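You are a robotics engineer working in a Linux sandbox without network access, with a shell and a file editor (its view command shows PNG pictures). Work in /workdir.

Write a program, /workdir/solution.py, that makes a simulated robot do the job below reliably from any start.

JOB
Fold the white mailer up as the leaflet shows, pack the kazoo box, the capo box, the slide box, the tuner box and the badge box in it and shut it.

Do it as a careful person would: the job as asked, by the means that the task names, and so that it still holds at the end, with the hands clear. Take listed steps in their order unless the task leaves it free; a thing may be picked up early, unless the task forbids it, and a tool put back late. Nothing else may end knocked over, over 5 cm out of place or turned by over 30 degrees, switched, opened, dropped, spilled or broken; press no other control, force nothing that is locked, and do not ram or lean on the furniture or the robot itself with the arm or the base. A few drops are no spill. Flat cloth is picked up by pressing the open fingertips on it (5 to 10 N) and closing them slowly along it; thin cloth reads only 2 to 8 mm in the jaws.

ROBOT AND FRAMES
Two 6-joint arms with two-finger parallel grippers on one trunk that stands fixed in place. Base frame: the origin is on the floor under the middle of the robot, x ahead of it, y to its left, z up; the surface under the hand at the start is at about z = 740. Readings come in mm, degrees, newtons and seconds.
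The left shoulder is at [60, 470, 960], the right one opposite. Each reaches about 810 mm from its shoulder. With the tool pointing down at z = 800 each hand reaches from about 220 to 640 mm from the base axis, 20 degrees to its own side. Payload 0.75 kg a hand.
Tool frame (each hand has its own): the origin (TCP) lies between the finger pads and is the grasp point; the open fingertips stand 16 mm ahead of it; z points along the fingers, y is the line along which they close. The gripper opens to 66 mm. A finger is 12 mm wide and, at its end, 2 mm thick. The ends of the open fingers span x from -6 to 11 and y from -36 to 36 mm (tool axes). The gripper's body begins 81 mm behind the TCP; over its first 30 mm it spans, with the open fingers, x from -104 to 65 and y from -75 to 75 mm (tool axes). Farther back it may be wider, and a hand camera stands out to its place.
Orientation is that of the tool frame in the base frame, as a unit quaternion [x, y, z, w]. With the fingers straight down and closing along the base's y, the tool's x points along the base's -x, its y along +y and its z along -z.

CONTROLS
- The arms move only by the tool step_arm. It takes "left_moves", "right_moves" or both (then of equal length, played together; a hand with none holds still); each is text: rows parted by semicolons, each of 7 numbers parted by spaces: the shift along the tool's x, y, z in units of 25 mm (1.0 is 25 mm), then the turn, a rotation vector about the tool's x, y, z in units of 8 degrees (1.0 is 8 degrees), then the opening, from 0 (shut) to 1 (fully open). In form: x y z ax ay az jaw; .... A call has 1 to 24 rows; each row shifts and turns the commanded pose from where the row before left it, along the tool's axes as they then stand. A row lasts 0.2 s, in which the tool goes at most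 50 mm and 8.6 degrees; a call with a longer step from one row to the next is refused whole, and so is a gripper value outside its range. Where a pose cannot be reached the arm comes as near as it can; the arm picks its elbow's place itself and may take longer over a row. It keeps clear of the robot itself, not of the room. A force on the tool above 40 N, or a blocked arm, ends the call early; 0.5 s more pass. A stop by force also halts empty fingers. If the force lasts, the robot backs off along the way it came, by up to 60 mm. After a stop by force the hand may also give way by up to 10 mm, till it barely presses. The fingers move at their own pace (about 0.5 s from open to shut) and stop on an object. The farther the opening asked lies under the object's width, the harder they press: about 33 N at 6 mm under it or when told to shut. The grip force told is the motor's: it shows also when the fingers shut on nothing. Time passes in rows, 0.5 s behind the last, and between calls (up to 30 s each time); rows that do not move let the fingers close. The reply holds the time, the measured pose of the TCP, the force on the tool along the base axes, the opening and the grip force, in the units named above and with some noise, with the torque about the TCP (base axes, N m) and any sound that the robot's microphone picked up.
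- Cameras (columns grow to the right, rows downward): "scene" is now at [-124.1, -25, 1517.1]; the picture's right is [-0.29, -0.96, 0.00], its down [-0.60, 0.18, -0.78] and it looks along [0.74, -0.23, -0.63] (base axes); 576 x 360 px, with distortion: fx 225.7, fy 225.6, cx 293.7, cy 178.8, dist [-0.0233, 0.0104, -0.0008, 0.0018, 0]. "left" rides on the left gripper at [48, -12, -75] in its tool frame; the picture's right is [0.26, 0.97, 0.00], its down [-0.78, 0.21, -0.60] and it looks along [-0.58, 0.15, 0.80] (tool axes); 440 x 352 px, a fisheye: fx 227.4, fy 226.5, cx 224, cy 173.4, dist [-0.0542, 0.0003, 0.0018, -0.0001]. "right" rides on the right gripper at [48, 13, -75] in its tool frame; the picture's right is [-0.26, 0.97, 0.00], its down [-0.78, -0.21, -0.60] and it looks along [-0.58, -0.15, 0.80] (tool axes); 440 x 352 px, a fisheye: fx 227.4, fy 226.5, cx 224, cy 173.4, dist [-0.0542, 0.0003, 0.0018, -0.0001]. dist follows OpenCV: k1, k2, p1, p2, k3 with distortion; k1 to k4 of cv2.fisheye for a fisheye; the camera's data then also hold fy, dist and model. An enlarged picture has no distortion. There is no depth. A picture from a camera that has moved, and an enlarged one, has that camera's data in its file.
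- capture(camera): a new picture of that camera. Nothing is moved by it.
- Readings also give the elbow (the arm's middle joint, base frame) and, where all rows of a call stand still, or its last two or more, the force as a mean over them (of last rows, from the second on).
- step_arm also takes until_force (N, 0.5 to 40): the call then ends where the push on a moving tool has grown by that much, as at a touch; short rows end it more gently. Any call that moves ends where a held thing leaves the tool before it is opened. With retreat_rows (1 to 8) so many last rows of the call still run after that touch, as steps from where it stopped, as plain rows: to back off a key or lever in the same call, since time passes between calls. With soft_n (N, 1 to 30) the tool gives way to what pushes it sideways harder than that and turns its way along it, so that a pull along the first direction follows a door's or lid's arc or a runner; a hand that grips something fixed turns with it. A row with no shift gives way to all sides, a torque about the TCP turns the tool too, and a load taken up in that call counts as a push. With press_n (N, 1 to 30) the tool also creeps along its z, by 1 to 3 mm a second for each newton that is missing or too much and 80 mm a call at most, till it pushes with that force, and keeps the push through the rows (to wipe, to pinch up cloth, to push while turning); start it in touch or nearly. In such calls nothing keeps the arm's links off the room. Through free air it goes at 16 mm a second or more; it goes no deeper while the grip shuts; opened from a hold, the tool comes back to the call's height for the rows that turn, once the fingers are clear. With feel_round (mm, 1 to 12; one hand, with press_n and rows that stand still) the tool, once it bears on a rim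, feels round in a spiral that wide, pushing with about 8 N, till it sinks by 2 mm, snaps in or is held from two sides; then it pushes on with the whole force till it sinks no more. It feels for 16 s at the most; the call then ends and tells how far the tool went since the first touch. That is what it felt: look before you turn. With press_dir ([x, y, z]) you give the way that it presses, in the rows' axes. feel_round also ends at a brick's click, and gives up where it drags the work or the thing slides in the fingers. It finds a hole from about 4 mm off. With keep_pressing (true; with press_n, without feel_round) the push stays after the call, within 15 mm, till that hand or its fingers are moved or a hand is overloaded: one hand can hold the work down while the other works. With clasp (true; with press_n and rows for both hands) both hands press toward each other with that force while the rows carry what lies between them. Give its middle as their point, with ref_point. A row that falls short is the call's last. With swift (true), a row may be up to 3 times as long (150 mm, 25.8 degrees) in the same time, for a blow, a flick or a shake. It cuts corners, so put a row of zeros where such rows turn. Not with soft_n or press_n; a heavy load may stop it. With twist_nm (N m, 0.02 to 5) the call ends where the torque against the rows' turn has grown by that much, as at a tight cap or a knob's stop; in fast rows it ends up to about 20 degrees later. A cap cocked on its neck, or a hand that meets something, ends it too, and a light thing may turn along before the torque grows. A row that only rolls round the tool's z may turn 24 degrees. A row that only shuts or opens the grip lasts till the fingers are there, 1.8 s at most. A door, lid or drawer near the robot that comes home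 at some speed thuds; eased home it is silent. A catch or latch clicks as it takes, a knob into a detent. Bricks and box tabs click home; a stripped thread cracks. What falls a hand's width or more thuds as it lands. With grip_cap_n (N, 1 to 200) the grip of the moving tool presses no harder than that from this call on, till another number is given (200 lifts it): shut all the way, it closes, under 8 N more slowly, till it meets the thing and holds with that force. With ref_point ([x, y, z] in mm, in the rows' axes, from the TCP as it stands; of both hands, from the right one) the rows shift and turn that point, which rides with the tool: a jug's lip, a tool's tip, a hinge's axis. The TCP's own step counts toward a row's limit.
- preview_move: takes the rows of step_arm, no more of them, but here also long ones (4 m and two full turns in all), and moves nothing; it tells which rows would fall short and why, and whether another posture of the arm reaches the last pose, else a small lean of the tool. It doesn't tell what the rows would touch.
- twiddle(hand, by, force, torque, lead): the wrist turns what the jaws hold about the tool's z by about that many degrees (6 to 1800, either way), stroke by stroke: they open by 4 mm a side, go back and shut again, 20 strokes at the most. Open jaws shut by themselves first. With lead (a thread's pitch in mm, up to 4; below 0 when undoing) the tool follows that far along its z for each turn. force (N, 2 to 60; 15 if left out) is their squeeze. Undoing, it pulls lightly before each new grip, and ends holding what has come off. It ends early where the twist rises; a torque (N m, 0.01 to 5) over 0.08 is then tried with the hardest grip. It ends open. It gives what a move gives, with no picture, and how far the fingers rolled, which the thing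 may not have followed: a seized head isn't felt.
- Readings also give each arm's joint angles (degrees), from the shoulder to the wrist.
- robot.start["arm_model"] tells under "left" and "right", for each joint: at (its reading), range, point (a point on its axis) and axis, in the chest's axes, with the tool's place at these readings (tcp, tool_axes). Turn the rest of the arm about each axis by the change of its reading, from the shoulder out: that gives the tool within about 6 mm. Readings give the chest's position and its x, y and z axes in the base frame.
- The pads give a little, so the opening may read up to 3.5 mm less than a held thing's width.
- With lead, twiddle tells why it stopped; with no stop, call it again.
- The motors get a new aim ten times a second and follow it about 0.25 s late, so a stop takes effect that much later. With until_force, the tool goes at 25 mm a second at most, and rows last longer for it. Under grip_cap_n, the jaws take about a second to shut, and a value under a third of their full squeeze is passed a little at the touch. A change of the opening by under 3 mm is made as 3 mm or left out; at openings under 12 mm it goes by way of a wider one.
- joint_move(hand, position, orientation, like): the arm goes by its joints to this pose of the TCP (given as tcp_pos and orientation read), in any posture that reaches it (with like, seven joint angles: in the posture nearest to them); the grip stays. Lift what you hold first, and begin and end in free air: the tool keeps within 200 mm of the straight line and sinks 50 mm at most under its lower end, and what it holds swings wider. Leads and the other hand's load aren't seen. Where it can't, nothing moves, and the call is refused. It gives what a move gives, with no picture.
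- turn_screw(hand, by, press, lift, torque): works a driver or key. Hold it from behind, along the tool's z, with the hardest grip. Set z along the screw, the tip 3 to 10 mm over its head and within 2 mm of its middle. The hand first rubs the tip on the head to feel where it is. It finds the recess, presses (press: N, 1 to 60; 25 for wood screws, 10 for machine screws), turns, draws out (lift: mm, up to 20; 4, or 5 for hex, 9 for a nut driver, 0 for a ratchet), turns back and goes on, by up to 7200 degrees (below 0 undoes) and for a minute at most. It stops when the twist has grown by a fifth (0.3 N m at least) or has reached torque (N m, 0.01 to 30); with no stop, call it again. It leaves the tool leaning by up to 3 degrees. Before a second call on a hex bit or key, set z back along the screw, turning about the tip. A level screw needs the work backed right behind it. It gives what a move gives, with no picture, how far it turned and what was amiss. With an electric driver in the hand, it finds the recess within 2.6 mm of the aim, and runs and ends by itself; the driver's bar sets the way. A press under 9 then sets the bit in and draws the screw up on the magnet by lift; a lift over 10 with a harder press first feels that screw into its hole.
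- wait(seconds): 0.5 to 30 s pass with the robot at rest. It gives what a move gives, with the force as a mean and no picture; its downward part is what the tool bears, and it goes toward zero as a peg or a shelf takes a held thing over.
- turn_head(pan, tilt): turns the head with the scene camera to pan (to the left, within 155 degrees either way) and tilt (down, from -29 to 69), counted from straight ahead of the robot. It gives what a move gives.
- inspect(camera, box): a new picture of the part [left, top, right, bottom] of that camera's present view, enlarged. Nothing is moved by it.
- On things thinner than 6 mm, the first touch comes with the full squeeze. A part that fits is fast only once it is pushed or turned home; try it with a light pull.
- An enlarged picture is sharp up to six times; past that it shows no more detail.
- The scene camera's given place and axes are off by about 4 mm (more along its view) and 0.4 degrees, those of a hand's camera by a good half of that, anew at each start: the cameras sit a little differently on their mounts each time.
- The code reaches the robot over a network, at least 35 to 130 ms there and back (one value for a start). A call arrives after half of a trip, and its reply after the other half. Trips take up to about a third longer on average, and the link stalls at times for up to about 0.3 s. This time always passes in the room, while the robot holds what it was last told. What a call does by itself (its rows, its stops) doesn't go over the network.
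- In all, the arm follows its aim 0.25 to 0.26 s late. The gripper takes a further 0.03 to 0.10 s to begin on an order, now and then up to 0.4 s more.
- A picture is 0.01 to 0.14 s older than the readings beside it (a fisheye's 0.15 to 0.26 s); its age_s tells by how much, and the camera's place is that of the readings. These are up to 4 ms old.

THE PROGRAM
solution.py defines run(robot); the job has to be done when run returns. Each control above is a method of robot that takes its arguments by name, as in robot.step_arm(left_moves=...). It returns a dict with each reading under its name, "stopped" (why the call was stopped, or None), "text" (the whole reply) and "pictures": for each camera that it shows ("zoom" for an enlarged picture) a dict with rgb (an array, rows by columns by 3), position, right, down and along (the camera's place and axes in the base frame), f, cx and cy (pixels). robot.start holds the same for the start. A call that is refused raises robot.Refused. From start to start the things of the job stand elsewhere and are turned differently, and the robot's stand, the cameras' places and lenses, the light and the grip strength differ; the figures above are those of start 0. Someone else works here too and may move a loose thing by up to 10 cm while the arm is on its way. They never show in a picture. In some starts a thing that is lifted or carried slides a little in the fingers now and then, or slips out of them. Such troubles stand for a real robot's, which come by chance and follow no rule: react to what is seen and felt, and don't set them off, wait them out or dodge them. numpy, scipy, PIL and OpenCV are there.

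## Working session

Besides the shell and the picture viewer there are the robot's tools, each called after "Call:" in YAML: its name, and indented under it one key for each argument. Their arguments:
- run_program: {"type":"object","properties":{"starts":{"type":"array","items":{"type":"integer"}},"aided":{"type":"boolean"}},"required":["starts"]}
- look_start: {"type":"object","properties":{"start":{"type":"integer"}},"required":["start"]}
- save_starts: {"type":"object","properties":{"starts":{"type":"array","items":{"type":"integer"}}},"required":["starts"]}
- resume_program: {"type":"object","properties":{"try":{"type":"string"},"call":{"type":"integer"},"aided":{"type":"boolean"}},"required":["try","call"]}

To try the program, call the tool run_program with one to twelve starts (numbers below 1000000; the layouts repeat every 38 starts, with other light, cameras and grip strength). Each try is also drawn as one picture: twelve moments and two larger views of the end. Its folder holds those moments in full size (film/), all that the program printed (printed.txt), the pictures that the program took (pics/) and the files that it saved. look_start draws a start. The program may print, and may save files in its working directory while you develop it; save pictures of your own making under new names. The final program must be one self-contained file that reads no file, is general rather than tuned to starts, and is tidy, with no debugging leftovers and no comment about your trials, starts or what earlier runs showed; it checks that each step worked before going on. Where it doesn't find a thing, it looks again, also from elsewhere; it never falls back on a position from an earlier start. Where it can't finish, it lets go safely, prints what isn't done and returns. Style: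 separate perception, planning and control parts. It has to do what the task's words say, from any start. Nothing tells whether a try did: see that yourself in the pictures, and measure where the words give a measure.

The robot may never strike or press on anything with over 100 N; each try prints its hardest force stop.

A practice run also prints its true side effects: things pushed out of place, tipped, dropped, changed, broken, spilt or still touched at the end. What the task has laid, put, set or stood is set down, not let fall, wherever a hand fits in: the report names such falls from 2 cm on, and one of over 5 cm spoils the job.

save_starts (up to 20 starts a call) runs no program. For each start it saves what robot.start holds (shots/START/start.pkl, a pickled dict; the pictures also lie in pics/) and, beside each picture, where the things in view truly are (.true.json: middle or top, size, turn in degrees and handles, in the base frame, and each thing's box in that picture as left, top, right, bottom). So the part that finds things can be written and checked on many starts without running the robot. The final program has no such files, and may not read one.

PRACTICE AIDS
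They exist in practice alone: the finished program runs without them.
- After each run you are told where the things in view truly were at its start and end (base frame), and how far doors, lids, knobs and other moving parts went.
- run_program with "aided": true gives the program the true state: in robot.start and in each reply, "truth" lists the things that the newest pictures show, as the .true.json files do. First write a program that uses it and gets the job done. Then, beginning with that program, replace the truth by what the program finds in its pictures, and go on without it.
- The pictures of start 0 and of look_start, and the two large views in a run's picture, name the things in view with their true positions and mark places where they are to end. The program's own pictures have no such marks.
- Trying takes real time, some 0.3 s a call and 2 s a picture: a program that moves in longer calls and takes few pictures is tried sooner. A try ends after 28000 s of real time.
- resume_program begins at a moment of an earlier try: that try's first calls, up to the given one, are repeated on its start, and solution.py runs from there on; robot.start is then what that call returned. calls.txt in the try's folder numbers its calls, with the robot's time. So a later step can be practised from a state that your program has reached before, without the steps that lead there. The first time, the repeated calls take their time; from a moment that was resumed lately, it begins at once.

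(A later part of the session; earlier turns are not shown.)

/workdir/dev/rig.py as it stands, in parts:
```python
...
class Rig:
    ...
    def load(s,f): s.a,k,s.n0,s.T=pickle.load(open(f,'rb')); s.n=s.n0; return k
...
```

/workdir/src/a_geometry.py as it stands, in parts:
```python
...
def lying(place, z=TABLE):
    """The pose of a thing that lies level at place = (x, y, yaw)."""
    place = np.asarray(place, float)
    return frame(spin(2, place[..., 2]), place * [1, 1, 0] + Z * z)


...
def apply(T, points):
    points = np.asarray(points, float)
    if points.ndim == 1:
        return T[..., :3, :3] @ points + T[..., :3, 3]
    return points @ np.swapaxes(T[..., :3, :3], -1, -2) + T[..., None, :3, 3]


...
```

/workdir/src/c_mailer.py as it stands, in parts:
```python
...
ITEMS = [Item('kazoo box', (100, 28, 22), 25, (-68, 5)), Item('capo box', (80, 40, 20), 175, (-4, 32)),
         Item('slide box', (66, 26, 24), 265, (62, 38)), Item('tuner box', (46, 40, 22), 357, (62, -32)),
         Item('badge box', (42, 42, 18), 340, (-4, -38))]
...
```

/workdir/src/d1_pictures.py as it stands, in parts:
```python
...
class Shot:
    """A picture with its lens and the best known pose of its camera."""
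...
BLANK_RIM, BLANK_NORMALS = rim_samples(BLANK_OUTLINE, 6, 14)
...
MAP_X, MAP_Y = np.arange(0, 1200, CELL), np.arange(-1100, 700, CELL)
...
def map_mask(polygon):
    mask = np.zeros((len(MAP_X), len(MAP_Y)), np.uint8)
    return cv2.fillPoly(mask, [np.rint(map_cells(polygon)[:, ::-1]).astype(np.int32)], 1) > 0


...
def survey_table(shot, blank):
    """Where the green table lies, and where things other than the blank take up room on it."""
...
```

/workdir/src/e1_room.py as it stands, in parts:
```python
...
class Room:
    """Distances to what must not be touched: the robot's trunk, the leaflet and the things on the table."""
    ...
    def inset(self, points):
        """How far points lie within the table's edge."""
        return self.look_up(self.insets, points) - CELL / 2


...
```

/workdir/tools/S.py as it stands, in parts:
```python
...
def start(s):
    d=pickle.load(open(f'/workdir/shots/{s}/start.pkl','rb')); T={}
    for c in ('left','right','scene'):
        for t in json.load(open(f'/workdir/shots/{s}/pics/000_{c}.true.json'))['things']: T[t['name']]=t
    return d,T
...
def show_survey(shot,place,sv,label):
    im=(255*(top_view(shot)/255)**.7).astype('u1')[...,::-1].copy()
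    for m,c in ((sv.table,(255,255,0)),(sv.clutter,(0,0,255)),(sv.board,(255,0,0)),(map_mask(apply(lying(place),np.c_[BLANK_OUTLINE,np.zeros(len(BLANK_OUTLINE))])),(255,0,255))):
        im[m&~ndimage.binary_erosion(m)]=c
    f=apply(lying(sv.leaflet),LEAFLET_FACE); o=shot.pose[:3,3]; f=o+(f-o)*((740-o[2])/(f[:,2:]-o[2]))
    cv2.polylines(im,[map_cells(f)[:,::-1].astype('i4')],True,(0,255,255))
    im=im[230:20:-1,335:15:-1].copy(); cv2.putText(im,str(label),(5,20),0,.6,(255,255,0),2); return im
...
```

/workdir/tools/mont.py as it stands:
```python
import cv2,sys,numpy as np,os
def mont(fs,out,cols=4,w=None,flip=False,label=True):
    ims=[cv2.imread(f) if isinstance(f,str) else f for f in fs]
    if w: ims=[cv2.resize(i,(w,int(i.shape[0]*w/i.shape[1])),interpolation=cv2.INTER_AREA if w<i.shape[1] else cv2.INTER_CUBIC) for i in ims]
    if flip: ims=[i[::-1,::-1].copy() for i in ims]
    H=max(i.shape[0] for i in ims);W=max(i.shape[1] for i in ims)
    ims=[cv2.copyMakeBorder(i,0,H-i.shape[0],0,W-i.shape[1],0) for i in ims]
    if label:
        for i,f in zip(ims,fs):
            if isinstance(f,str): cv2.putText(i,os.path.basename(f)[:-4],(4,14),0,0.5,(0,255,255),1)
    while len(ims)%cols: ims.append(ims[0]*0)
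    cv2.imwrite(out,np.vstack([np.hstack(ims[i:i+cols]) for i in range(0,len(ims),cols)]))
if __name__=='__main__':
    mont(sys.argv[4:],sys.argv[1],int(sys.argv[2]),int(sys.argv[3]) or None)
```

```bash
cd /workdir; cat dev/ops.py
```

```text
from rig import *
def fake(g,n=None,th=0,dx=0,dy=0,dyaw=0):
    if not os.environ.get('DRY'): return
    m=g.T['white mailer']; m['centre'][0]+=dx; m['centre'][1]+=dy; m['yaw']+=dyaw
    if n: g.T.setdefault('white mailer '+n,{})['now']=th if th<50 or n.endswith('ear') else th+15
def drag(g,h,dx,dy,dyaw=0,N=8,jaw=0.,at=(0,0),pr=False):
    M,A=look(g,'base'); arm=g.a[h]; c=tf(M,[*at,0]); o=c[:2]-shoulder(h)[:2]; y=np.r_[-o[1],o[0],0]
    def W(t,z): return pose([c[0]+dx*t,c[1]+dy*t,740+z],[0,0,-1],rz(dyaw*t)@y)
    g.jgo(h,W(0,90),jaw=jaw); g.line(h,W(0,10),v=12); g.settle(h); g.line(h,W(0,1),v=4)
    arm.F=np.array([0,0,-N*1.]); arm.Fp=TIP; g.grip(h,jaw,2)
    for t in (.5,1):
        g.line(h,W(t,1),v=5,w=1.5)
        if pr: print('   drag',g.r[h+'_contact_force'],g.tip(h)-tf(W(t,1),TIP))
    arm.F=np.zeros(3); g.line(h,W(1,90),v=12); fake(g,dx=dx,dy=dy); M2,A=look(g,'base'); print('drag',(M2-M)[:2,3],vr(M2[:3,:3]@M[:3,:3].T)[2].round(1),'->',M2[:2,3])
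def edge(L,th): return np.array([-L*cd(th)-1.5*sd(th),1.5+L*sd(th)-1.5*cd(th)])
def contact(L,a,th,p):
    """opening at which the outer finger touches the flap"""
    e=np.array([-cd(p),sd(p)]); w=np.array([sd(p),cd(p)]); v=edge(L,th)-[a,3]
    d=v@e-.087*max(v@w,0); n=np.array([-sd(th),-cd(th)])
    return d if th-p<95 else (1.5-np.array([a,1.5])@n)/(e@n)
def room(L,a,th,p):
    v=edge(L,th)+3*np.array([sd(th),cd(th)])-[a,3]; return v@[-cd(p),sd(p)]+.087*(v@[sd(p),cd(p)])
def plan_cycle(L,th,top,lean,amax=14):
    a=min(64-L*cd(th)-1.5*sd(th),L+9)
    if th<43:
        a=min(a-2.5,amax); s=max(L*sd(th)-3,0); path=[]
        for p in np.arange(0,lean+.1,1.5):
            e=np.array([-cd(p),sd(p)]); c=np.array([a,1.5])+s*np.array([sd(p),cd(p)]); b=c@e
            path.append((p,min(-b+np.sqrt(max(b*b-c@c+L*L,0))-.087*s,66)))
        return a,path
    path=[]
    for t in np.arange(th,top+.1,3.):
        r=min(.62*L,a*.75); tip=np.array([-r*cd(t),1.5+r*sd(t)])+1.5*np.array([-sd(t),-cd(t)])-[a,3]
        p=np.clip(min((t-max(th,60))*.8,np.degrees(np.arctan2(tip[1],-tip[0]))),0,46)
        if t>120:
            while room(L,a,t,p)<2 and p<46: p+=.5
            if room(L,a,t,p)<0: break
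        path.append((p,min(contact(L,a,t,p),66)))
    return a,path
def cycle(g,h,n,along,L,top=175,S=11,N=17,lean=55,th=None,frame=None,show=0,ang=None,amax=14):
    M,A=look(g,n); F=hinge(M,{},frame or n,along); ang=ang or (lambda A:A.get(n,0)); th=ang(A) if th is None else th; arm=g.a[h]
    a,path=plan_cycle(L,th,top,lean,amax); flat=th<5; lift=th<43; p0=-6.5 if flat else 0
    def pad(o,d): return FT(o[0],d/66)+[-6*np.sign(o[1]),0,0]
    def W(o,x,z,p,d):
        R=pose([0,0,0],[-sd(p),0,-cd(p)],[o[0],0,0])[:3,:3]@ry(o[1]); return F@H(R,[x,0,z]-R@pad(o,d))
    sg=max([(s,b) for s in (1,-1) for b in (0,8,-8,16,-16,24,-24)],key=lambda sg:min(feasible(g,h,[W(sg,a,80,p0,66)]+[W(sg,a,1,p,d) for p,d in path if p<47]),4)-abs(sg[1])*.01)
    path=[x for x in path if tf(W(sg,a,1,*x),BODY)[:,2].min()>745]
    def say(t):
        M,A=look(g,n); print('  ',t,g.tip(h,hinge(M,A,frame or n,along),pad(sg,g.r[h+'_opening'])),F[:3,:3].T@g.r[h+'_contact_force'],g.r[h+'_opening'],g.r[h+'_finger_force'],'angle %.0f'%ang(A))
    a0=a if lift else a-10
    g.jgo(h,W(sg,a0,95,p0,66),jaw=1.); g.line(h,W(sg,a0,L*sd(th)+(18 if flat else 12),p0,66),v=12); g.settle(h)
    if not lift: g.line(h,W(sg,a0,9,0,66),W(sg,a,9,0,66),v=5)
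    if flat:
        lev=lambda p:W(sg,a,-2-66*sd(p),p,66)
        g.line(h,lev(p0),v=4); arm.F=np.array([0,0,-N*.8]); arm.Fp=TIP; ts=[]
        for p in np.arange(p0,2,.5):
            g.jrun({h:g.qs(h,[lev(p)]*(1 if ts else 3))}); ts.append(F[:3,1]@g.r[h+'_ft_torque']); drop=max(ts)-ts[-1]
            if drop>.7 or drop>.35 and ts[-2]-ts[-1]<.08: break
        print('   level',p.round(1),(np.array(ts)*100).round()); path=[(x+p+2.6,y) for x,y in [(x,path[0][1]) for x in (-2,-1)]+path]
    else: g.line(h,W(sg,a,1,p0,66),v=4)
    arm.F=np.array([0,0,-N*1.]); arm.Fp=pad(sg,66)
    if not flat: g.grip(h,1.,n=2)
    if lift:
        g.grip(h,45/66,n=3 if S>8 else 7,grip_cap_n=S)
        if show: say('shut')
    for part in np.array_split(np.array(path),max(show,1)):
        r=g.jrun({h:g.qs(h,[W(sg,a,1,p,d) for p,d in part])},{h:[max(d-(12 if lift else 1),0)/66 for p,d in part]},grip_cap_n=S if lift else 30)
        say(part[-1].round())
        if r['stopped']: break
    p=part[-1][0]; d=g.r[h+'_opening']; arm.F=np.array([0,0,-N*.7]); g.stops=0
    back=[(p,d)]+[(x,y) for x,y in path[::-2] if y>d]
    if lift: back=[(p,x) for x in np.arange(min(d,65),66,3.)]; back+=[(x,66) for x in np.arange(p,5,-5)]
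    back+=[(back[-1][0],66)]; back=[(min(x,45+y/8),y) for x,y in back]
    g.jrun({h:g.qs(h,[W(sg,a,1,*x) for x in back])},{h:[x[1]/66 for x in back]})
    arm.F=np.zeros(3); g.line(h,W(sg,a-2,6,5,66),W(sg,a-4,100,5,66),v=12,jaw=1.)
    fake(g,n,th*.6+22)
    M2,A=look(g,n); print('cycle',n,'a=%.0f'%a,sg,'%.0f -> %.0f'%(th,ang(A)),'moved',(M2-M)[:2,3],'call',g.n); return ang(A)
def fold(g,h,n,along,L,goal,top,lean=52,**k):
    M,A=look(g,n); th=(k.get('ang') or (lambda A:A.get(n,0)))(A)
    for i in range(7):
        if th>=goal: break
        th=cycle(g,h,n,along,L,top,lean=33 if th<5 else lean,**k)
def ear(g,h,n,top=158,d=42,dep=13):
    M,A=look(g,n); s=-1 if 'left' in n else 1; t=-1 if 'front' in n else 1; e0=A.get(n,0)
    side=n.split()[0]+' side'; B={**A,side:83}; c=[s*(156.8-dep/2),t*(88.2+d),1.5]; M2=H(None,(tf(place(M,A,n),c)-tf(place(M,B,n),c))*[1,1,0])@M
    def W(o,e,dep,jaw=0):
        return place(M2,{**B,n:e},n)@pose([s*(156.8-dep),t*(88.2+d),1.5],[-s,0,0],[0,0,o])
    o=max((1,-1),key=lambda o:feasible(g,h,[W(o,e0,-50)]+[W(o,e,dep) for e in np.arange(e0,top+1,10)]))
    g.jgo(h,W(o,e0,-60),jaw=.4); g.line(h,W(o,e0,dep),v=8); g.settle(h); g.grip(h,0,n=5,grip_cap_n=15)
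    g.jrun({h:g.qs(h,[W(o,x,dep) for x in np.arange(e0+4,top+1,4)])}); rep(g,h,top,n)
    e=.56*(top-14); g.jrun({h:g.qs(h,[W(o,x,dep) for x in np.arange(top,e-1,-6)])})
    g.grip(h,.35); g.line(h,W(o,e,-60),v=10); fake(g,n,e); rep(g,h,n,n)
def hold(g,h,F,u,along,lean,N):
    a=g.a[h]; W=lambda z:F@pose([u+max(z,0)*.2,-along,z],[-sd(lean),0,-cd(lean)],[0,1,0])
    g.jgo(h,W(100),jaw=0.); g.line(h,W(10),v=12); g.settle(h); g.line(h,W(1),v=4); a.F=np.array([0,0,-N*1.]); a.Fp=TIP; g.grip(h,0,2)
    return W(110)
def roll(g,tilt=40,xl=55,xr=-50):
    L,R='left','right'; M,A=look(g,'front wall'); F=hinge(M,{},'front wall',0)
    up=hold(g,R,F,125,10,20,18); M,A=look(g,'front wall'); F=hinge(M,{},'front wall',0)
    W=lambda u,z:F@pose([u,-xl,z],[sd(tilt),0,-cd(tilt)],[0,1,0])
    g.jgo(L,W(-140,110),jaw=0.); g.line(L,W(-128,40),W(-125,10),v=12); g.settle(L)
    arc=lambda a,b:[W(-r*cd(p),1.5+r*sd(p)) for p in np.arange(a,b+1,10) for r in [np.interp(p,[5,25,50,75,100],[92,85,75,72,78])]]
    for P in ([W(-92,10)],arc(15,25),arc(35,55),arc(60,80),arc(90,100),[W(30,73),W(40,63)],[W(42,55)]):
        g.line(L,*P,v=5); rep(g,L,'roll','front wall',g.tip(L,F))
    g.a[R].F=np.zeros(3); g.line(R,up,v=12); M,A=rep(g,L,'off','front wall')
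    g.save('roll',F=F)
def tuckin(g,x=-60,beta=15,uB=36):
    R='right'; M,A=look(g,'front wall'); F=hinge(M,{},'front wall',0); a=g.a[R]
    def W(o,u,z,d):
        Rr=rx(beta)@pose([0,0,0],[0,0,-1],[o,0,0])[:3,:3]; return F@H(Rr,[u,-x,z]-Rr@FT(o,d/66))
    if tf(inv(F)@W(1,0,0,66),[0,0,-100])[1]<-x: beta=-beta
    path=[(uB,62),(uB,45),(uB,32),(30,26),(22,22),(15,20),(10,20)]
    dd=lambda u:min(66,2*(u-3.4))
    o=max((1,-1),key=lambda o:feasible(g,R,[W(o,uB,120,66)]+[W(o,u,z,dd(u)) for u,z in path])+(3 if tf(inv(F)@W(o,0,0,66),[-104,0,0])[1]>-x else -30))
    g.jgo(R,W(o,uB,130,66),jaw=1.); g.line(R,W(o,uB,75,66),v=10); g.settle(R)
    for u,z in path:
        g.line(R,W(o,u,z,dd(u)),v=3,jaw=dd(u)/66); g.grip(R,dd(u)/66,2); rep(g,R,'tuck','front wall',g.tip(R,F,FT(o,g.r[R+'_opening']/66)))
    g.grip(R,0,5,grip_cap_n=200); rep(g,R,'shut','front wall')
    return lambda u,z,d:W(o,u,z,d)
def pinch_side(g,h,n,y,beta,ang=92,dep=24,N=8):
    M,A=look(g,n); s=-1 if 'left' in n else 1; P=place(M,{n:ang},n)
    def W(o,dep): return P@pose([s*(158.8-dep),y,1.5],[-s*cd(beta),-sd(beta),0],[0,0,o])
    o=max((1,-1),key=lambda o:feasible(g,h,[W(o,-60),W(o,dep)])+(3 if tf(inv(M)@W(o,0),[-104,0,0])[1]>y else -30))
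    g.jgo(h,W(o,-60),jaw=.8); g.line(h,W(o,dep),v=10); g.settle(h); g.grip(h,0,n=6,grip_cap_n=200)
    a=g.a[h]; a.F=np.array([0,0,-N*1.]); a.Fp=TIP; g.grip(h,0,2); rep(g,h,'pinch',n)
    def off(): a.F=np.zeros(3); g.grip(h,.7); g.line(h,W(o,-70),v=12)
    return off
def roll2(g,tilt=33,xl=72):
    L,R='left','right'; off=pinch_side(g,R,'right side',55,25); M,A=look(g,'front wall'); F=hinge(M,{},'front wall',0)
    W=lambda u,z:F@pose([u,-xl,z],[sd(tilt),0,-cd(tilt)],[0,1,0]); rho=A['inner wall']+A.get('wall top',0)
    ue,ze=-53-61*cd(rho),1.5+61*sd(rho); u0=ue-5+(ze-11.3)*.445
    g.jgo(L,W(-140,110),jaw=0.); g.line(L,W(-130,40),W(u0-15,9),v=12); g.settle(L)
    arc=lambda a,b:[W(-r*cd(p),1.5+r*sd(p)) for p in np.arange(a,b+1,10) for r in [np.interp(p,[20,50,100],[94,86,88])]]
    top=lambda a,b,r=40:[W(3-r*cd(t)-4*sd(t),57+r*sd(t)-4*cd(t)) for t in np.arange(a,b+1,10)]
    for i,P in enumerate(([W(u0+3,9)],[W(u0+11,22)]+arc(22,32),arc(42,62),arc(72,92),top(135,155),top(165,185),top(195,215))):
        if i==5: g.a[L].F=np.array([0,0,-5.]); g.a[L].Fp=TIP
        g.line(L,*P,v=5); rep(g,L,'roll','front wall',g.tip(L,F),tf(inv(F)@g.goal(L),TIP))
    g.save('roll',F=F)
    off(); rep(g,L,'off','front wall')
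    g.save('off',F=F)
    return W
def tuckin(g,leave,x=-50,beta=0):
    R='right'; M,A=look(g,'front wall'); F=hinge(M,{},'front wall',0); a=g.a[R]
    def W(o,u,z,p,d):
        Rr=rx(beta)@pose([0,0,0],[-sd(p),0,-cd(p)],[o,0,0])[:3,:3]; return F@H(Rr,[u,-x,z]-Rr@FT(o,d/66))
    land=[(48,50,25,66),(47,40,25,66),(44,31,22,66)]
    path=[(37,21,15,54),(27,13,10,36),(18,10,5,20),(9,10,0,9)]
    o=max((1,-1),key=lambda o:feasible(g,R,[W(o,60,120,25,66)]+[W(o,*p) for p in land+path])+(3 if tf(inv(F)@W(o,0,0,0,66),[-104,0,0])[1]>-x else -30))
    g.jgo(R,W(o,75,115,25,66),jaw=1.); g.line(R,W(o,49,75,25,66),v=10); g.settle(R)
    say=lambda t:rep(g,R,t,'front wall',g.tip(R,F,FT(o,g.r[R+'_opening']/66)))
    g.line(R,*[W(o,*p) for p in land],v=4); say('land'); leave(); say('left off')
    for p,q in zip(land[-1:]+path,path):
        P=np.linspace(p,q,5)[1:]; g.jrun({R:g.qs(R,[W(o,*k) for k in P])},{R:P[:,3]/66}); say('tuck')
    g.grip(R,0,5,grip_cap_n=200); say('shut')
    return lambda *p:W(o,*p)
def pinch_side(g,h,n,y,beta,ang=71,dep=24,N=8):
    M,A=look(g,n); s=-1 if 'left' in n else 1; now=[ang]
    def W(o,dep,ang): return place(M,{n:ang},n)@pose([s*(158.8-dep),y,1.5],[-s*cd(beta),-sd(beta),0],[0,0,o])
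    o=max((1,-1),key=lambda o:feasible(g,h,[W(o,-60,ang),W(o,dep,ang),W(o,dep,92)])+(3 if tf(inv(M)@W(o,0,90),[-104,0,0])[1]>y else -30))
    g.jgo(h,W(o,-60,ang),jaw=.8); g.line(h,W(o,dep,ang),v=10); g.settle(h); g.grip(h,0,n=6,grip_cap_n=200)
    a=g.a[h]; a.F=np.array([0,0,-N*1.]); a.Fp=TIP; g.grip(h,0,2); rep(g,h,'pinch',n)
    def to(x): g.jrun({h:g.qs(h,[W(o,dep,t) for t in np.linspace(now[0],x,8)])}); now[0]=x
    def off(): a.F=np.zeros(3); g.grip(h,.7); g.line(h,W(o,-70,now[0]),v=12)
    return to,off
def roll2(g,tilt=33,xl=72):
    L,R='left','right'; to,off=pinch_side(g,R,'right side',55,25); M,A=look(g,'front wall'); F=hinge(M,{},'front wall',0)
    W=lambda u,z:F@pose([u,-xl,z],[sd(tilt),0,-cd(tilt)],[0,1,0]); rho=A['inner wall']+A.get('wall top',0)
    ue,ze=-53-61*cd(rho),1.5+61*sd(rho); u0=ue-5+(ze-11.3)*.445
    g.jgo(L,W(-140,110),jaw=0.); g.line(L,W(-130,40),W(u0-15,9),v=12); g.settle(L)
    arc=lambda a,b:[W(-r*cd(p),1.5+r*sd(p)) for p in np.arange(a,b+1,10) for r in [np.interp(p,[20,35,50,75,100],[92,83,78,78,86])]]
    top=lambda a,b,r=40:[W(3-r*cd(t)-4*sd(t),57+r*sd(t)-4*cd(t)) for t in np.arange(a,b+1,10)]
    for i,P in enumerate(([W(u0+3,9),W(u0+11,22)]+arc(22,32),arc(42,62),arc(72,82),arc(92,102),top(135,155),top(165,185),top(195,215))):
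        if i==3: to(92); rep(g,L,'erect','front wall')
        if i==5: g.a[L].F=np.array([0,0,-5.]); g.a[L].Fp=TIP
        g.line(L,*P,v=5); M,A=rep(g,L,'roll','front wall',g.tip(L,F),tf(inv(F)@g.goal(L),TIP))
        if i==2 and A['front wall']<30 and not os.environ.get('DRY'): raise RuntimeError
    g.save('roll',F=F)
    off(); rep(g,L,'off','front wall')
    g.save('off',F=F)
    return W
def carry(g,h,x,y,yaw,n='right side',at=10):
    M,A=look(g,'base'); s=-1 if 'left' in n else 1; M2=H(rz(yaw),[x,y,740])
    def W(o,M,dep): return place(M,{n:89},n)@pose([s*(158.8-dep),at,1.5],[-s*cd(o[1]),-sd(o[1]),0],[0,0,o[0]])
    Ms=g.seg(M,M2,12,3)
    o=max([(a,b) for a in(1,-1) for b in(0,15,-15,30,-30)],key=lambda o:min(feasible(g,h,[W(o,M,-60)]+[W(o,m,22) for m in Ms]+[W(o,M2,-60)]),8)-abs(o[1])*.01)
    g.jgo(h,W(o,M,-60),jaw=.5); g.line(h,W(o,M,22),v=10); g.settle(h); g.grip(h,0,n=5,grip_cap_n=200)
    g.jrun({h:g.qs(h,[W(o,m,22) for m in Ms])}); g.settle(h); g.grip(h,.4); g.line(h,W(o,M2,-60),v=12)
    m=g.T['white mailer']; fake(g,dx=x-m['centre'][0],dy=y-m['centre'][1],dyaw=yaw-m['yaw']); rep(g,h,'carried','base')
SLOT={'kazoo box':(-68,5),'capo box':(-4,32),'slide box':(62,38),'tuner box':(62,-32),'badge box':(-4,-38)}
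def shift(g,h,name,to,yaw,high):
    g.zoom(g.T[name]['centre'],12); b=g.T[name]; c=np.array([*b['centre'][:2],b['foot_top_z'][0]]); w=b['size'][1]
    W=lambda p,a,z:pose(np.add(p,[0,0,6+z]),[0,0,-1],[-sd(a),cd(a),0])
    def best(p,a): return max((a,a+180),key=lambda a:feasible(g,h,[W(p,a,0),W(p,a,high)]))
    a0,a1=best(c,b['yaw']),best(to,yaw); jaw=min(w+18,66)/66
    g.jgo(h,W(c,a0,high),jaw=jaw); g.line(h,W(c,a0,30),v=12); g.settle(h); g.line(h,W(c,a0,0),v=6); g.grip(h,0,6,grip_cap_n=15)
    g.line(h,W(c,a0,high),v=10); o=g.r[h+'_opening']; g.jgo(h,W(to,a1,high)); g.line(h,W(to,a1,25),v=10); g.settle(h); g.line(h,W(to,a1,-1),v=4)
    g.grip(h,(w+12)/66); g.line(h,W(to,a1,high),v=12)
    if os.environ.get('DRY'): b['centre'][:2]=to[:2]; b['yaw']=yaw; b['foot_top_z'][0]=to[2]
    g.zoom(to,14); b=g.T[name]; print(h,name,o,np.array(b['centre'][:2])-to[:2],wrap(2*(b['yaw']-yaw))/2,b['tilt'])
def home(g,h): g.jgo(h,pose([300,-300*SGN[h],960],[0,0,-1],[0,1,0]))
def lidrep(g,h,t,*more):
    M,A=state(g); g.zoom(tf(M,[0,100,70]),45); miss=[n for n in ('back wall','lid','lid flap') if 'white mailer '+n not in g.fresh]; s=g.angles()
    for n in miss:
        if 'white mailer '+n not in g.fresh: M,A=state(g); g.zoom(tf(place(M,A,n),[*CEN[n],0]),8); s+=' | '+g.angles().split('M=')[0]
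    print('  ',t,'jaw %.0f'%g.r[h+'_opening'],'F %.0f %.0f %.0f'%tuple(g.r[h+'_contact_force']),s,*more); return state(g)
def liftlid(g,h='right',steps=(20,45,70,90),t0=25,t1=-45,k=.12):
    M,A=look(g,'lid'); n='right lid wing'
    def W(o,b,dep=0):
        P=place(M,{'back wall':b,'lid':k*b,n:90},n); t=max(t0-b*(1+k),t1); c=tf(P,[126,255,1.5]); z=M[:3,:3]@[0,-sd(t),-cd(t)]
        return pose(c-z*dep,z,M[:3,0]*o,np.array([2.5,0,8]))
    o=max((1,-1),key=lambda o:feasible(g,h,[W(o,0,70)]+[W(o,b) for b in range(0,steps[-1]+1,10)])); print('o',o)
    g.jgo(h,W(o,0,70),jaw=.4); g.line(h,W(o,0),v=8); g.settle(h); g.grip(h,0,5,grip_cap_n=20); b0=0
    for b in steps:
        g.jrun({h:g.qs(h,[W(o,x) for x in np.arange(b0+2.5,b+.1,2.5)])}); b0=b; lidrep(g,h,b)
    return lambda b,dep=0:W(o,b,dep)
def pin(g,h,x,y,z,tilt=35,N=12):
    M,A=look(g,'base'); a=g.a[h]
    W=lambda dz,dy=0:M@pose([x,y+dy,z+dz],[0,sd(tilt),-cd(tilt)],[1,0,0])
    g.jgo(h,W(90,-20),jaw=0.); g.line(h,W(10),v=12); g.settle(h); g.line(h,W(-1),v=4); a.F=np.array([0,0,-N*1.]); a.Fp=TIP; g.grip(h,0,2)
    return W
def lidpt(M,b,l,s,off=0): return tf(place(M,{'back wall':b,'lid':l},'lid'),[0,144.6+s,-off])
def pusher(M,b,l,s,tau,off=0,x=0):
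    return pose(lidpt(M,b,l,s,off)+M[:3,0]*x,M[:3,:3]@[0,-sd(tau),-cd(tau)],M[:3,0],TIP+[-5,0,0])
def pusher(M,b,l,s,tau,off=0,x=0):
    return pose(lidpt(M,b,l,s,off)+M[:3,0]*x,M[:3,:3]@[0,-sd(tau),-cd(tau)],-M[:3,0],TIP+[5,0,0])
def clampW(M,y,tilt): return lambda dep,dy=0:M@pose([106.5,y+dy,53.5-dep],[0,sd(tilt),-cd(tilt)],[1,0,0])
def clamp(g,h,y=-45,tilt=42,N=12):
    M,A=look(g,'base'); a=g.a[h]; W=clampW(M,y,tilt)
    g.jgo(h,W(-70,-30),jaw=.45); g.line(h,W(-12,-10),v=12); g.settle(h); g.line(h,W(20),v=6); g.grip(h,0,5,grip_cap_n=200); a.F=np.array([0,0,-N*1.]); a.Fp=TIP; g.grip(h,0,2)
    return W
def unclamp(g,h,W):
    g.a[h].F=np.zeros(3); g.grip(h,.3); g.line(h,W(-25,-35),W(-40,-120),v=12)
def liftlid(g,h='right',steps=(20,45,70,90),t0=20,t1=-10,k=.12):
    M,A=look(g,'lid'); n='right lid wing'
    def W(o,b,dep=0):
        P=place(M,{'back wall':b,'lid':k*b,n:90},n); t=t0+(t1-t0)*b/90; c=tf(P,[126,255,1.5]); z=M[:3,:3]@[0,-sd(t),-cd(t)]
        return pose(c-z*dep,z,M[:3,0]*o,np.array([2.5,0,8]))
    o=max((1,-1),key=lambda o:feasible(g,h,[W(o,0,70)]+[W(o,b) for b in range(0,steps[-1]+1,10)])); print('o',o)
    g.jgo(h,W(o,0,70),jaw=.4); g.line(h,W(o,0),v=8); g.settle(h); g.grip(h,0,5,grip_cap_n=12); b0=0
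    for b in steps:
        g.jrun({h:g.qs(h,[W(o,x) for x in np.arange(b0+2.5,b+.1,2.5)])}); b0=b; lidrep(g,h,b)
    return lambda b,dep=0:W(o,b,dep)
def flatten(g,h,n,top=184,r=40,lean=15):
    M,A=look(g,n); s=-1 if 'left' in n else 1; e0=A[n]; side=n.split()[0]+' side'
    def W(o,e,up=0):
        c=tf(place(M,{side:89,n:e},n),[s*156.8,88.2+r,-8]); return pose(c+[0,0,up],M[:3,:3]@[0,-sd(lean),-cd(lean)],M[:3,0]*o,TIP-[0,0,18])
    o=max((1,-1),key=lambda o:feasible(g,h,[W(o,e,0) for e in np.arange(e0-15,top,10)])+(20 if o==-1 else 0))
    g.jgo(h,W(o,e0-16,70),jaw=0.); g.line(h,W(o,e0-16),v=10); g.settle(h)
    g.jrun({h:g.qs(h,[W(o,e) for e in np.linspace(e0-10,top,16)])}); rep(g,h,'flat',n)
    g.jrun({h:g.qs(h,[W(o,e) for e in np.linspace(top,85,9)]+[W(o,85,z) for z in(10,25,45,70)])}); rep(g,h,'rest',n)
def flappt(M,b,l,f,r,off=0): return tf(place(M,{'back wall':b,'lid':l,'lid flap':f},'lid flap'),[0,317.6+r,-off])
def tucker(M,b,l,f,r,off=0,tau=55,x=30):
    return pose(flappt(M,b,l,f,r,off)+M[:3,0]*x,M[:3,:3]@[0,sd(tau),-cd(tau)],M[:3,0],TIP+[3,0,0])
def sweep(g,h='right'):
    M,A=look(g,'lid'); b,l=A['back wall'],A['lid']
    g.jgo(h,H(None,[0,0,60])@pusher(M,b,l,260,70,20),jaw=0.); g.line(h,pusher(M,b,l,215,70,30),pusher(M,b,l,145,70,15),v=12); g.settle(h)
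    for P in ([(b+5,l+2,145,70),(50,8,145,66)],[(62,13,140,62),(76,18,110,60)],[(88,22,60,55),(91,35,50,40)],[(92,50,50,25)],[(92,66,55,15)]):
        g.line(h,*[pusher(M,*p) for p in P],v=8,w=4); lidrep(g,h,P[-1])
def stopW(M,x=30,tau=55): return lambda y,z:pose(tf(M,[x,y,z]),M[:3,:3]@[0,sd(tau),-cd(tau)],M[:3,0],TIP+[3,0,0])
def liftlid(g,h='right',top=100):
    fake(g,'lid flap',58)
    M,A=look(g,'lid flap'); n='lid flap'; f=A[n]
    def W(o,b,dep=18):
        l=max(b-90,0); P=place(M,{'back wall':b-l,'lid':l,n:f-12*min(b/70,1)},n)
        up=place(M,{'back wall':b},'back wall')[:3,1]*min(b/20,1)*2
        return H(None,up)@P@pose([0,363.5-dep,1.5],[-sd(o[1]),-cd(o[1]),0],[0,0,o[0]])
    o=max([(a,b) for a in(1,-1) for b in(0,15,30,40)],key=lambda o:min(10,feasible(g,h,[W(o,0,-60)]+[W(o,b) for b in range(0,top+6,10)]))-.01*o[1]); print('o',o)
    g.jgo(h,W(o,0,-60),jaw=.45); g.line(h,W(o,0),v=8); g.settle(h); g.grip(h,0,5,grip_cap_n=15); b0=0
    for b in (45,80,top):
        g.jrun({h:g.qs(h,[W(o,x) for x in np.arange(b0+2.5,b+.1,2.5)])}); b0=b; g.settle(h,1); lidrep(g,h,b)
    g.jrun({h:g.qs(h,[W(o,x) for x in np.arange(top-3,32,-3)])}); g.grip(h,.4); g.line(h,W(o,33,-50),v=10); fake(g,'back wall',30); lidrep(g,h,'off')
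def close(g):
    L,R='left','right'; h=R; M,A=look(g,'lid'); b,l=A['back wall'],A['lid']; S=stopW(M,20,48)
    g.jgo(L,S(-150,110),jaw=0.); g.line(L,S(-108,30),v=10); g.settle(L); g.line(L,S(-95,30),v=4)
    g.jgo(h,H(None,[0,0,90])@pusher(M,b,l,260,70,20),jaw=0.); g.line(h,pusher(M,b,l,215,70,30),pusher(M,b,l,145,70,15),v=12); g.settle(h)
    for P in ([(b+5,l+2,145,70),(50,4,145,66),(62,6,140,62),(80,8,120,60)],[(88,14,70,58),(91,28,60,45)],[(92,50,60,25)],[(91,60,80,12),(91,65,100,10)]):
        g.line(h,*[pusher(M,*p) for p in P],v=8,w=4); g.settle(h,1); lidrep(g,h,P[-1],tf(inv(M)@g.now(R),TIP)-tf(inv(M)@g.goal(R),TIP))
    g.save('c0')
def tuck2(g):
    L,R='left','right'; h=R; M,A=look(g,'lid'); S=stopW(M,20,48)
    def T(l,s,d,tau=52): return pose(tf(place(M,{'back wall':89,'lid':l},'lid'),[20,144.6+s,1.5+d]),M[:3,:3]@[0,sd(tau),-cd(tau)],M[:3,0])
    g.line(L,S(-150,50),T(65,220,30),v=10); g.settle(L)
    g.line(L,T(65,178,30),v=4); g.settle(L,1); lidrep(g,L,'flap');  g.line(L,T(65,163,29),v=4); g.settle(L,1); lidrep(g,L,'flap')
    for l2,s,d in ((75,165,24),(81,169,17)):
        P=g.via(R,[pusher(M,91,l2,100,10)],2); Q=g.via(L,[T(l2,s,d)],3)
        g.jrun({R:g.qs(R,P),L:g.qs(L,Q)}); lidrep(g,h,l2)
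    g.line(L,S(-140,100),v=10); lidrep(g,h,'left off'); g.save('c1')
    g.line(R,pusher(M,91,90,100,5),pusher(M,91,90,100,5,-8),v=3); lidrep(g,h,'down')
    g.line(R,pusher(M,91,90,100,5,60),v=3); lidrep(g,h,'up'); g.call('wait',seconds=20); lidrep(g,h,'later')
```

```bash
cd /workdir; sed -n 1,200p dev/rig.py | grep -n "def look" -A22 | head -60; grep -n "def state" -A8 dev/rig.py; cd tools; python3 -c "
from S import *
d,T=start(6)
for k,v in T.items(): print(k,{a:b for a,b in v.items() if a not in('name','box')})
" | cut -c1-260; ls ../shots | wc -l
```

```text
156:def look(g,n,half=40):
157-    M,A=state(g) if hasattr(g,'T') and 'white mailer' in g.T else (g.M(),{})
158-    g.zoom(tf(place(M,A,n),[*CEN[n],0]) if n!='base' else M[:3,3],half)
159-    if 'white mailer '+n not in g.fresh and n!='base': g.zoom(tf(place(M,A,n),[*CEN[n],0]),8)
160-    return state(g)
161-def ratchet(g,h,n,along,L,S=10,N=18,lean=42,top=0,th0=None,parts=2,amax=58):
162-    M,A=look(g,n); F=hinge(M,A,n,along); th=A[n] if th0 is None else th0; arm=g.a[h]
163-    a=min(62.5-L*cd(th)-1.5*sd(th),amax); s=max(L*sd(th)-1.5,0); p0=-3.5 if th<5 else 0
164-    def stick(p):
165-        ey=np.array([-cd(p),sd(p)]); c=np.array([a,1.5])+s*np.array([sd(p),cd(p)]); b=c@ey
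166-        return min(-b+np.sqrt(max(b*b-c@c+L*L,0))-.087*s,66)
167-    d1=(1.5+a*sd(top)+1.5*cd(top))/sd(top-lean) if top else 0
168-    ps=np.arange(p0,lean+.1,1.5)
169-    if th<50: path=[(p,max(stick(p),d1)) for p in ps]
170-    else: path=[(p,66+(max(d1,45)-66)*p/lean) for p in ps]
171-    if top: path+=[(lean,d) for d in np.arange(path[-1][1]-1,d1-.5,-1.)]
172-    def W(sg,x,z,p,d): return F@pose([x,0,z],[-sd(p),0,-cd(p)],[sg,0,0],FT(sg,d/66))
173-    sg=max((1,-1),key=lambda sg:feasible(g,h,[W(sg,a,80,p0,66)]+[W(sg,a,1,p,d) for p,d in path[::4]]))
174-    g.jgo(h,W(sg,a,95,p0,66),jaw=1.); g.line(h,W(sg,a,s+14,p0,66),v=12); g.settle(h); g.line(h,W(sg,a,1,p0,66),v=4)
175-    def rep(t):
176-        M,A=look(g,n); print('  ',t,g.tip(h,hinge(M,A,n,along),FT(sg,g.r[h+'_opening']/66)),F[:3,:3].T@g.r[h+'_contact_force'],g.r[h+'_opening'],g.r[h+'_finger_force'],'angle',A[n])
177-    arm.F=np.array([0,0,-N*.6]); arm.Fp=FT(sg,1)
178-    if th<5:
133:def state(g):
134-    A={n:g.T['white mailer '+n]['now'] for n in PAN if 'white mailer '+n in g.T}; M=g.M()
135-    P=[];Q=[]
136-    for n in PAN:
137-        k='white mailer '+n
138-        if k in g.fresh and n in CEN: P.append(tf(place(np.eye(4),A,n),[*CEN[n],1.5])[:2]); Q.append(g.T[k]['centre'][:2])
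139-    if len(P)>2 and not os.environ.get('DRY'):
140-        P=np.array(P+[[0,0]]); Q=np.array(Q+[M[:2,3]]); p=P-P.mean(0); q=Q-Q.mean(0)
141-        y=np.degrees(np.arctan2((p[:,0]*q[:,1]-p[:,1]*q[:,0]).sum(),(p*q).sum())); y0=g.T['white mailer']['yaw']
white mailer {'centre': [302.0, -416.0, 741.0], 'size': [213.0, 183.0, 3.0], 'yaw': 156.0, 'tilt': 0, 'foot_top_z': [740.0, 743.0]}
kazoo box {'centre': [217.0, 66.0, 760.0], 'size': [100.0, 28.0, 22.0], 'yaw': 102.0, 'tilt': 0, 'foot_top_z': [749.0, 771.0]}
white mailer inside {'top': [301.0, -418.0, 743.0], 'size': [186.0, 146.0], 'yaw': 156.0}
capo box {'centre': [289.0, 77.0, 759.0], 'size': [80.0, 40.0, 20.0], 'yaw': 95.0, 'tilt': 0, 'foot_top_z': [749.0, 769.0]}
slide box {'centre': [361.0, 88.0, 761.0], 'size': [66.0, 26.0, 24.0], 'yaw': 104.0, 'tilt': 0, 'foot_top_z': [749.0, 773.0]}
tuner box {'centre': [444.0, 56.0, 760.0], 'size': [46.0, 40.0, 22.0], 'yaw': 96.0, 'tilt': 0, 'foot_top_z': [749.0, 771.0]}
badge box {'centre': [430.0, 143.0, 758.0], 'size': [42.0, 42.0, 18.0], 'yaw': 103.0, 'tilt': 0, 'foot_top_z': [749.0, 767.0]}
white mailer front wall {'centre': [350.0, -308.0, 741.0], 'moves': 'turns', 'axis': [0.91, -0.41, 0.0], 'pivot': [339.0, -333.0, 741.0], 'now': -0.0, 'shut_open': [90.0, 0.0]}
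order board {'centre': [333.0, 84.0, 744.0], 'size': [170.0, 300.0, 9.0], 'yaw': 99.0, 'tilt': 0, 'foot_top_z': [740.0, 749.0]}
white mailer wall top {'centre': [362.0, -281.0, 741.0], 'moves': 'turns', 'axis': [0.91, -0.41, 0.0], 'pivot': [361.0, -284.0, 741.0], 'now': -0.0, 'shut_open': [90.0, 0.0]}
white mailer inner wall {'centre': [374.0, -254.0, 741.0], 'handles': [[382.0, -238.0, 741.0]], 'moves': 'turns', 'axis': [0.91, -0.41, 0.0], 'pivot': [364.0, -278.0, 741.0], 'now': 0.0, 'shut_open': [90.0, 0.0]}
white mailer left front ear {'centre': [471.0, -363.0, 741.0], 'handles': [[471.0, -338.0, 741.0]], 'moves': 'turns', 'axis': [0.91, -0.41, 0.0], 'pivot': [460.0, -390.0, 741.0], 'now': -0.0, 'shut_open': [90.0, 0.0]}
white mailer right front ear {'centre': [228.0, -255.0, 741.0], 'handles': [[242.0, -236.0, 741.0]], 'moves': 'turns', 'axis': [0.91, -0.41, 0.0], 'pivot': [216.0, -281.0, 741.0], 'now': -0.0, 'shut_open': [90.0, 0.0]}
white mailer left side {'centre': [423.0, -471.0, 741.0], 'moves': 'turns', 'axis': [-0.41, -0.91, 0.0], 'pivot': [399.0, -460.0, 741.0], 'now': 0.0, 'shut_open': [90.0, 0.0]}
white mailer right side {'centre': [180.0, -362.0, 741.0], 'moves': 'turns', 'axis': [0.41, 0.91, 0.0], 'pivot': [205.0, -373.0, 741.0], 'now': 0.0, 'shut_open': [90.0, 0.0]}
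mailer leaflet {'centre': [619.0, -315.0, 873.0], 'size': [420.0, 193.0, 265.0], 'yaw': -74.0, 'tilt': 0, 'foot_top_z': [740.0, 1005.0]}
38
```

View /workdir/start0/pics/000_scene.png

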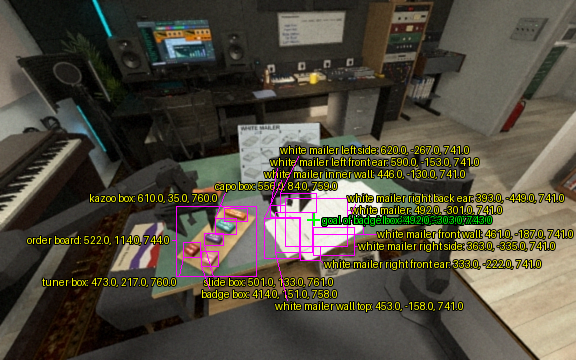

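```bash
cd /workdir/tools; cat > mksv.py <<'E'
from S import *
out={}
for s in range(38):
    d,T=start(s); sh=Shot(d['pictures']['scene']); m=T['white mailer']; p=np.array([*m['centre'][:2],m['yaw']%360])
    sv=survey_table(sh,lying(p))
    x,y=np.meshgrid(MAP_X,MAP_Y,indexing='ij')
    b=T['order board']; B=lying([*b['centre'][:2],b['yaw']]); sv.board=map_mask(apply(B,np.array([(-85,-150,0),(85,-150,0),(85,150,0),(-85,150,0.)])))
    sv.clutter=sv.clutter&((y>b['centre'][1]+60)|(y<-760))&~sv.board
    l=T.get('mailer leaflet'); f=sv.leaflet
    if l: sv.leaflet=np.array([*l['centre'][:2],l['yaw']])
    boxes={i.name:T.get(i.name) for i in ITEMS}
    out[s]=dict(place=p,table=sv.table,clutter=sv.clutter,board=sv.board,leaflet=sv.leaflet,boxes=boxes,B=[*b['centre'][:2],b['yaw']])
    ins=Room(sv).inset(apply(lying(p),BLANK_RIM)).min()
    print(s,p.astype(int),'board',np.array(out[s]['B']).astype(int),'leaf',sv.leaflet.astype(int),'near edge x at y=-300: %.0f'%MAP_X[sv.table[:,160].argmax()],'right edge y at x=450: %.0f'%MAP_Y[sv.table[90].argmax()],'inset %.0f'%ins)
pickle.dump(out,open('sv.pkl','wb'))
E
python3 mksv.py
```

```text
0 [ 492 -301  195] board [ 522  114 -132] leaf [ 889 -249 -103] near edge x at y=-300: 345 right edge y at x=450: -865 inset -38
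1 [ 473 -246  182] board [ 417  154 -179] leaf [ 839 -189  -75] near edge x at y=-300: 300 right edge y at x=450: -790 inset 18
2 [ 529 -347  168] board [541 135  26] leaf [ 936 -200  -99] near edge x at y=-300: 345 right edge y at x=450: -860 inset -22
3 [ 397 -288  190] board [411 117 155] leaf [ 785 -190  -75] near edge x at y=-300: 240 right edge y at x=450: -840 inset -22
4 [ 469 -221  183] board [ 449  163 -139] leaf [ 815 -159  -85] near edge x at y=-300: 240 right edge y at x=450: -855 inset 62
5 [ 451 -189  186] board [ 479  244 -173] leaf [791 -56 -87] near edge x at y=-300: 240 right edge y at x=450: -735 inset 42
6 [ 302 -416  156] board [333  84  99] leaf [ 619 -315  -74] near edge x at y=-300: 200 right edge y at x=450: -900 inset -142
7 [ 377 -321  150] board [403  70  98] leaf [ 782 -247  -84] near edge x at y=-300: 220 right edge y at x=450: -900 inset -112
8 [ 407 -175  165] board [374 275 102] leaf [749 -56 -81] near edge x at y=-300: 215 right edge y at x=450: -630 inset -28
9 [ 436 -203  164] board [427 174 -13] leaf [ 806 -195  -82] near edge x at y=-300: 240 right edge y at x=450: -790 inset -28
10 [ 410 -231  200] board [391 174 -14] leaf [ 758 -219  -78] near edge x at y=-300: 230 right edge y at x=450: -840 inset -12
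11 [ 455 -205  173] board [461 156  77] leaf [ 813 -221  -94] near edge x at y=-300: 295 right edge y at x=450: -790 inset -22
12 [ 437 -326  200] board [425  67  38] leaf [ 818 -236 -108] near edge x at y=-300: 260 right edge y at x=450: -910 inset -18
13 [ 401 -261  206] board [431  64 -90] leaf [ 725 -177  -85] near edge x at y=-300: 245 right edge y at x=450: -845 inset -42
14 [ 384 -204  161] board [406 180  86] leaf [ 709 -247  -94] near edge x at y=-300: 225 right edge y at x=450: -860 inset -78
15 [ 386 -307  169] board [442 108 -84] leaf [ 727 -394  -92] near edge x at y=-300: 245 right edge y at x=450: -900 inset -62Traceback (most recent call last):
  File "/workdir/tools/mksv.py", line 7, in <module>
    b=T['order board']; B=lying([*b['centre'][:2],b['yaw']]); sv.board=map_mask(apply(B,np.array([(-85,-150,0),(85,-150,0),(85,150,0),(-85,150,0.)])))
      ~^^^^^^^^^^^^^^^
KeyError: 'order board'
```

```bash
cd /workdir/tools; python3 - <<'E'
from S import *
ims=[]
for s in (6,21,24):
    a=pickle.load(open(f'../runs/062_start{s}/a.pkl','rb'))
    ims.append(show_survey(Shot(a['scene'],a['corr']),a['place'],a['survey'],s))
for s in (0,7,14):
    d,T=start(s); sh=Shot(d['pictures']['scene']); m=T['white mailer']; p=np.array([*m['centre'][:2],m['yaw']%360]); ims.append(show_survey(sh,p,survey_table(sh,lying(p)),s))
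im=np.vstack([np.hstack(ims[:3]),np.hstack(ims[3:])]); cv2.imwrite('../view/a.png',cv2.resize(im,None,fx=1.4,fy=1.4))
E
```

```text
(no output)
```

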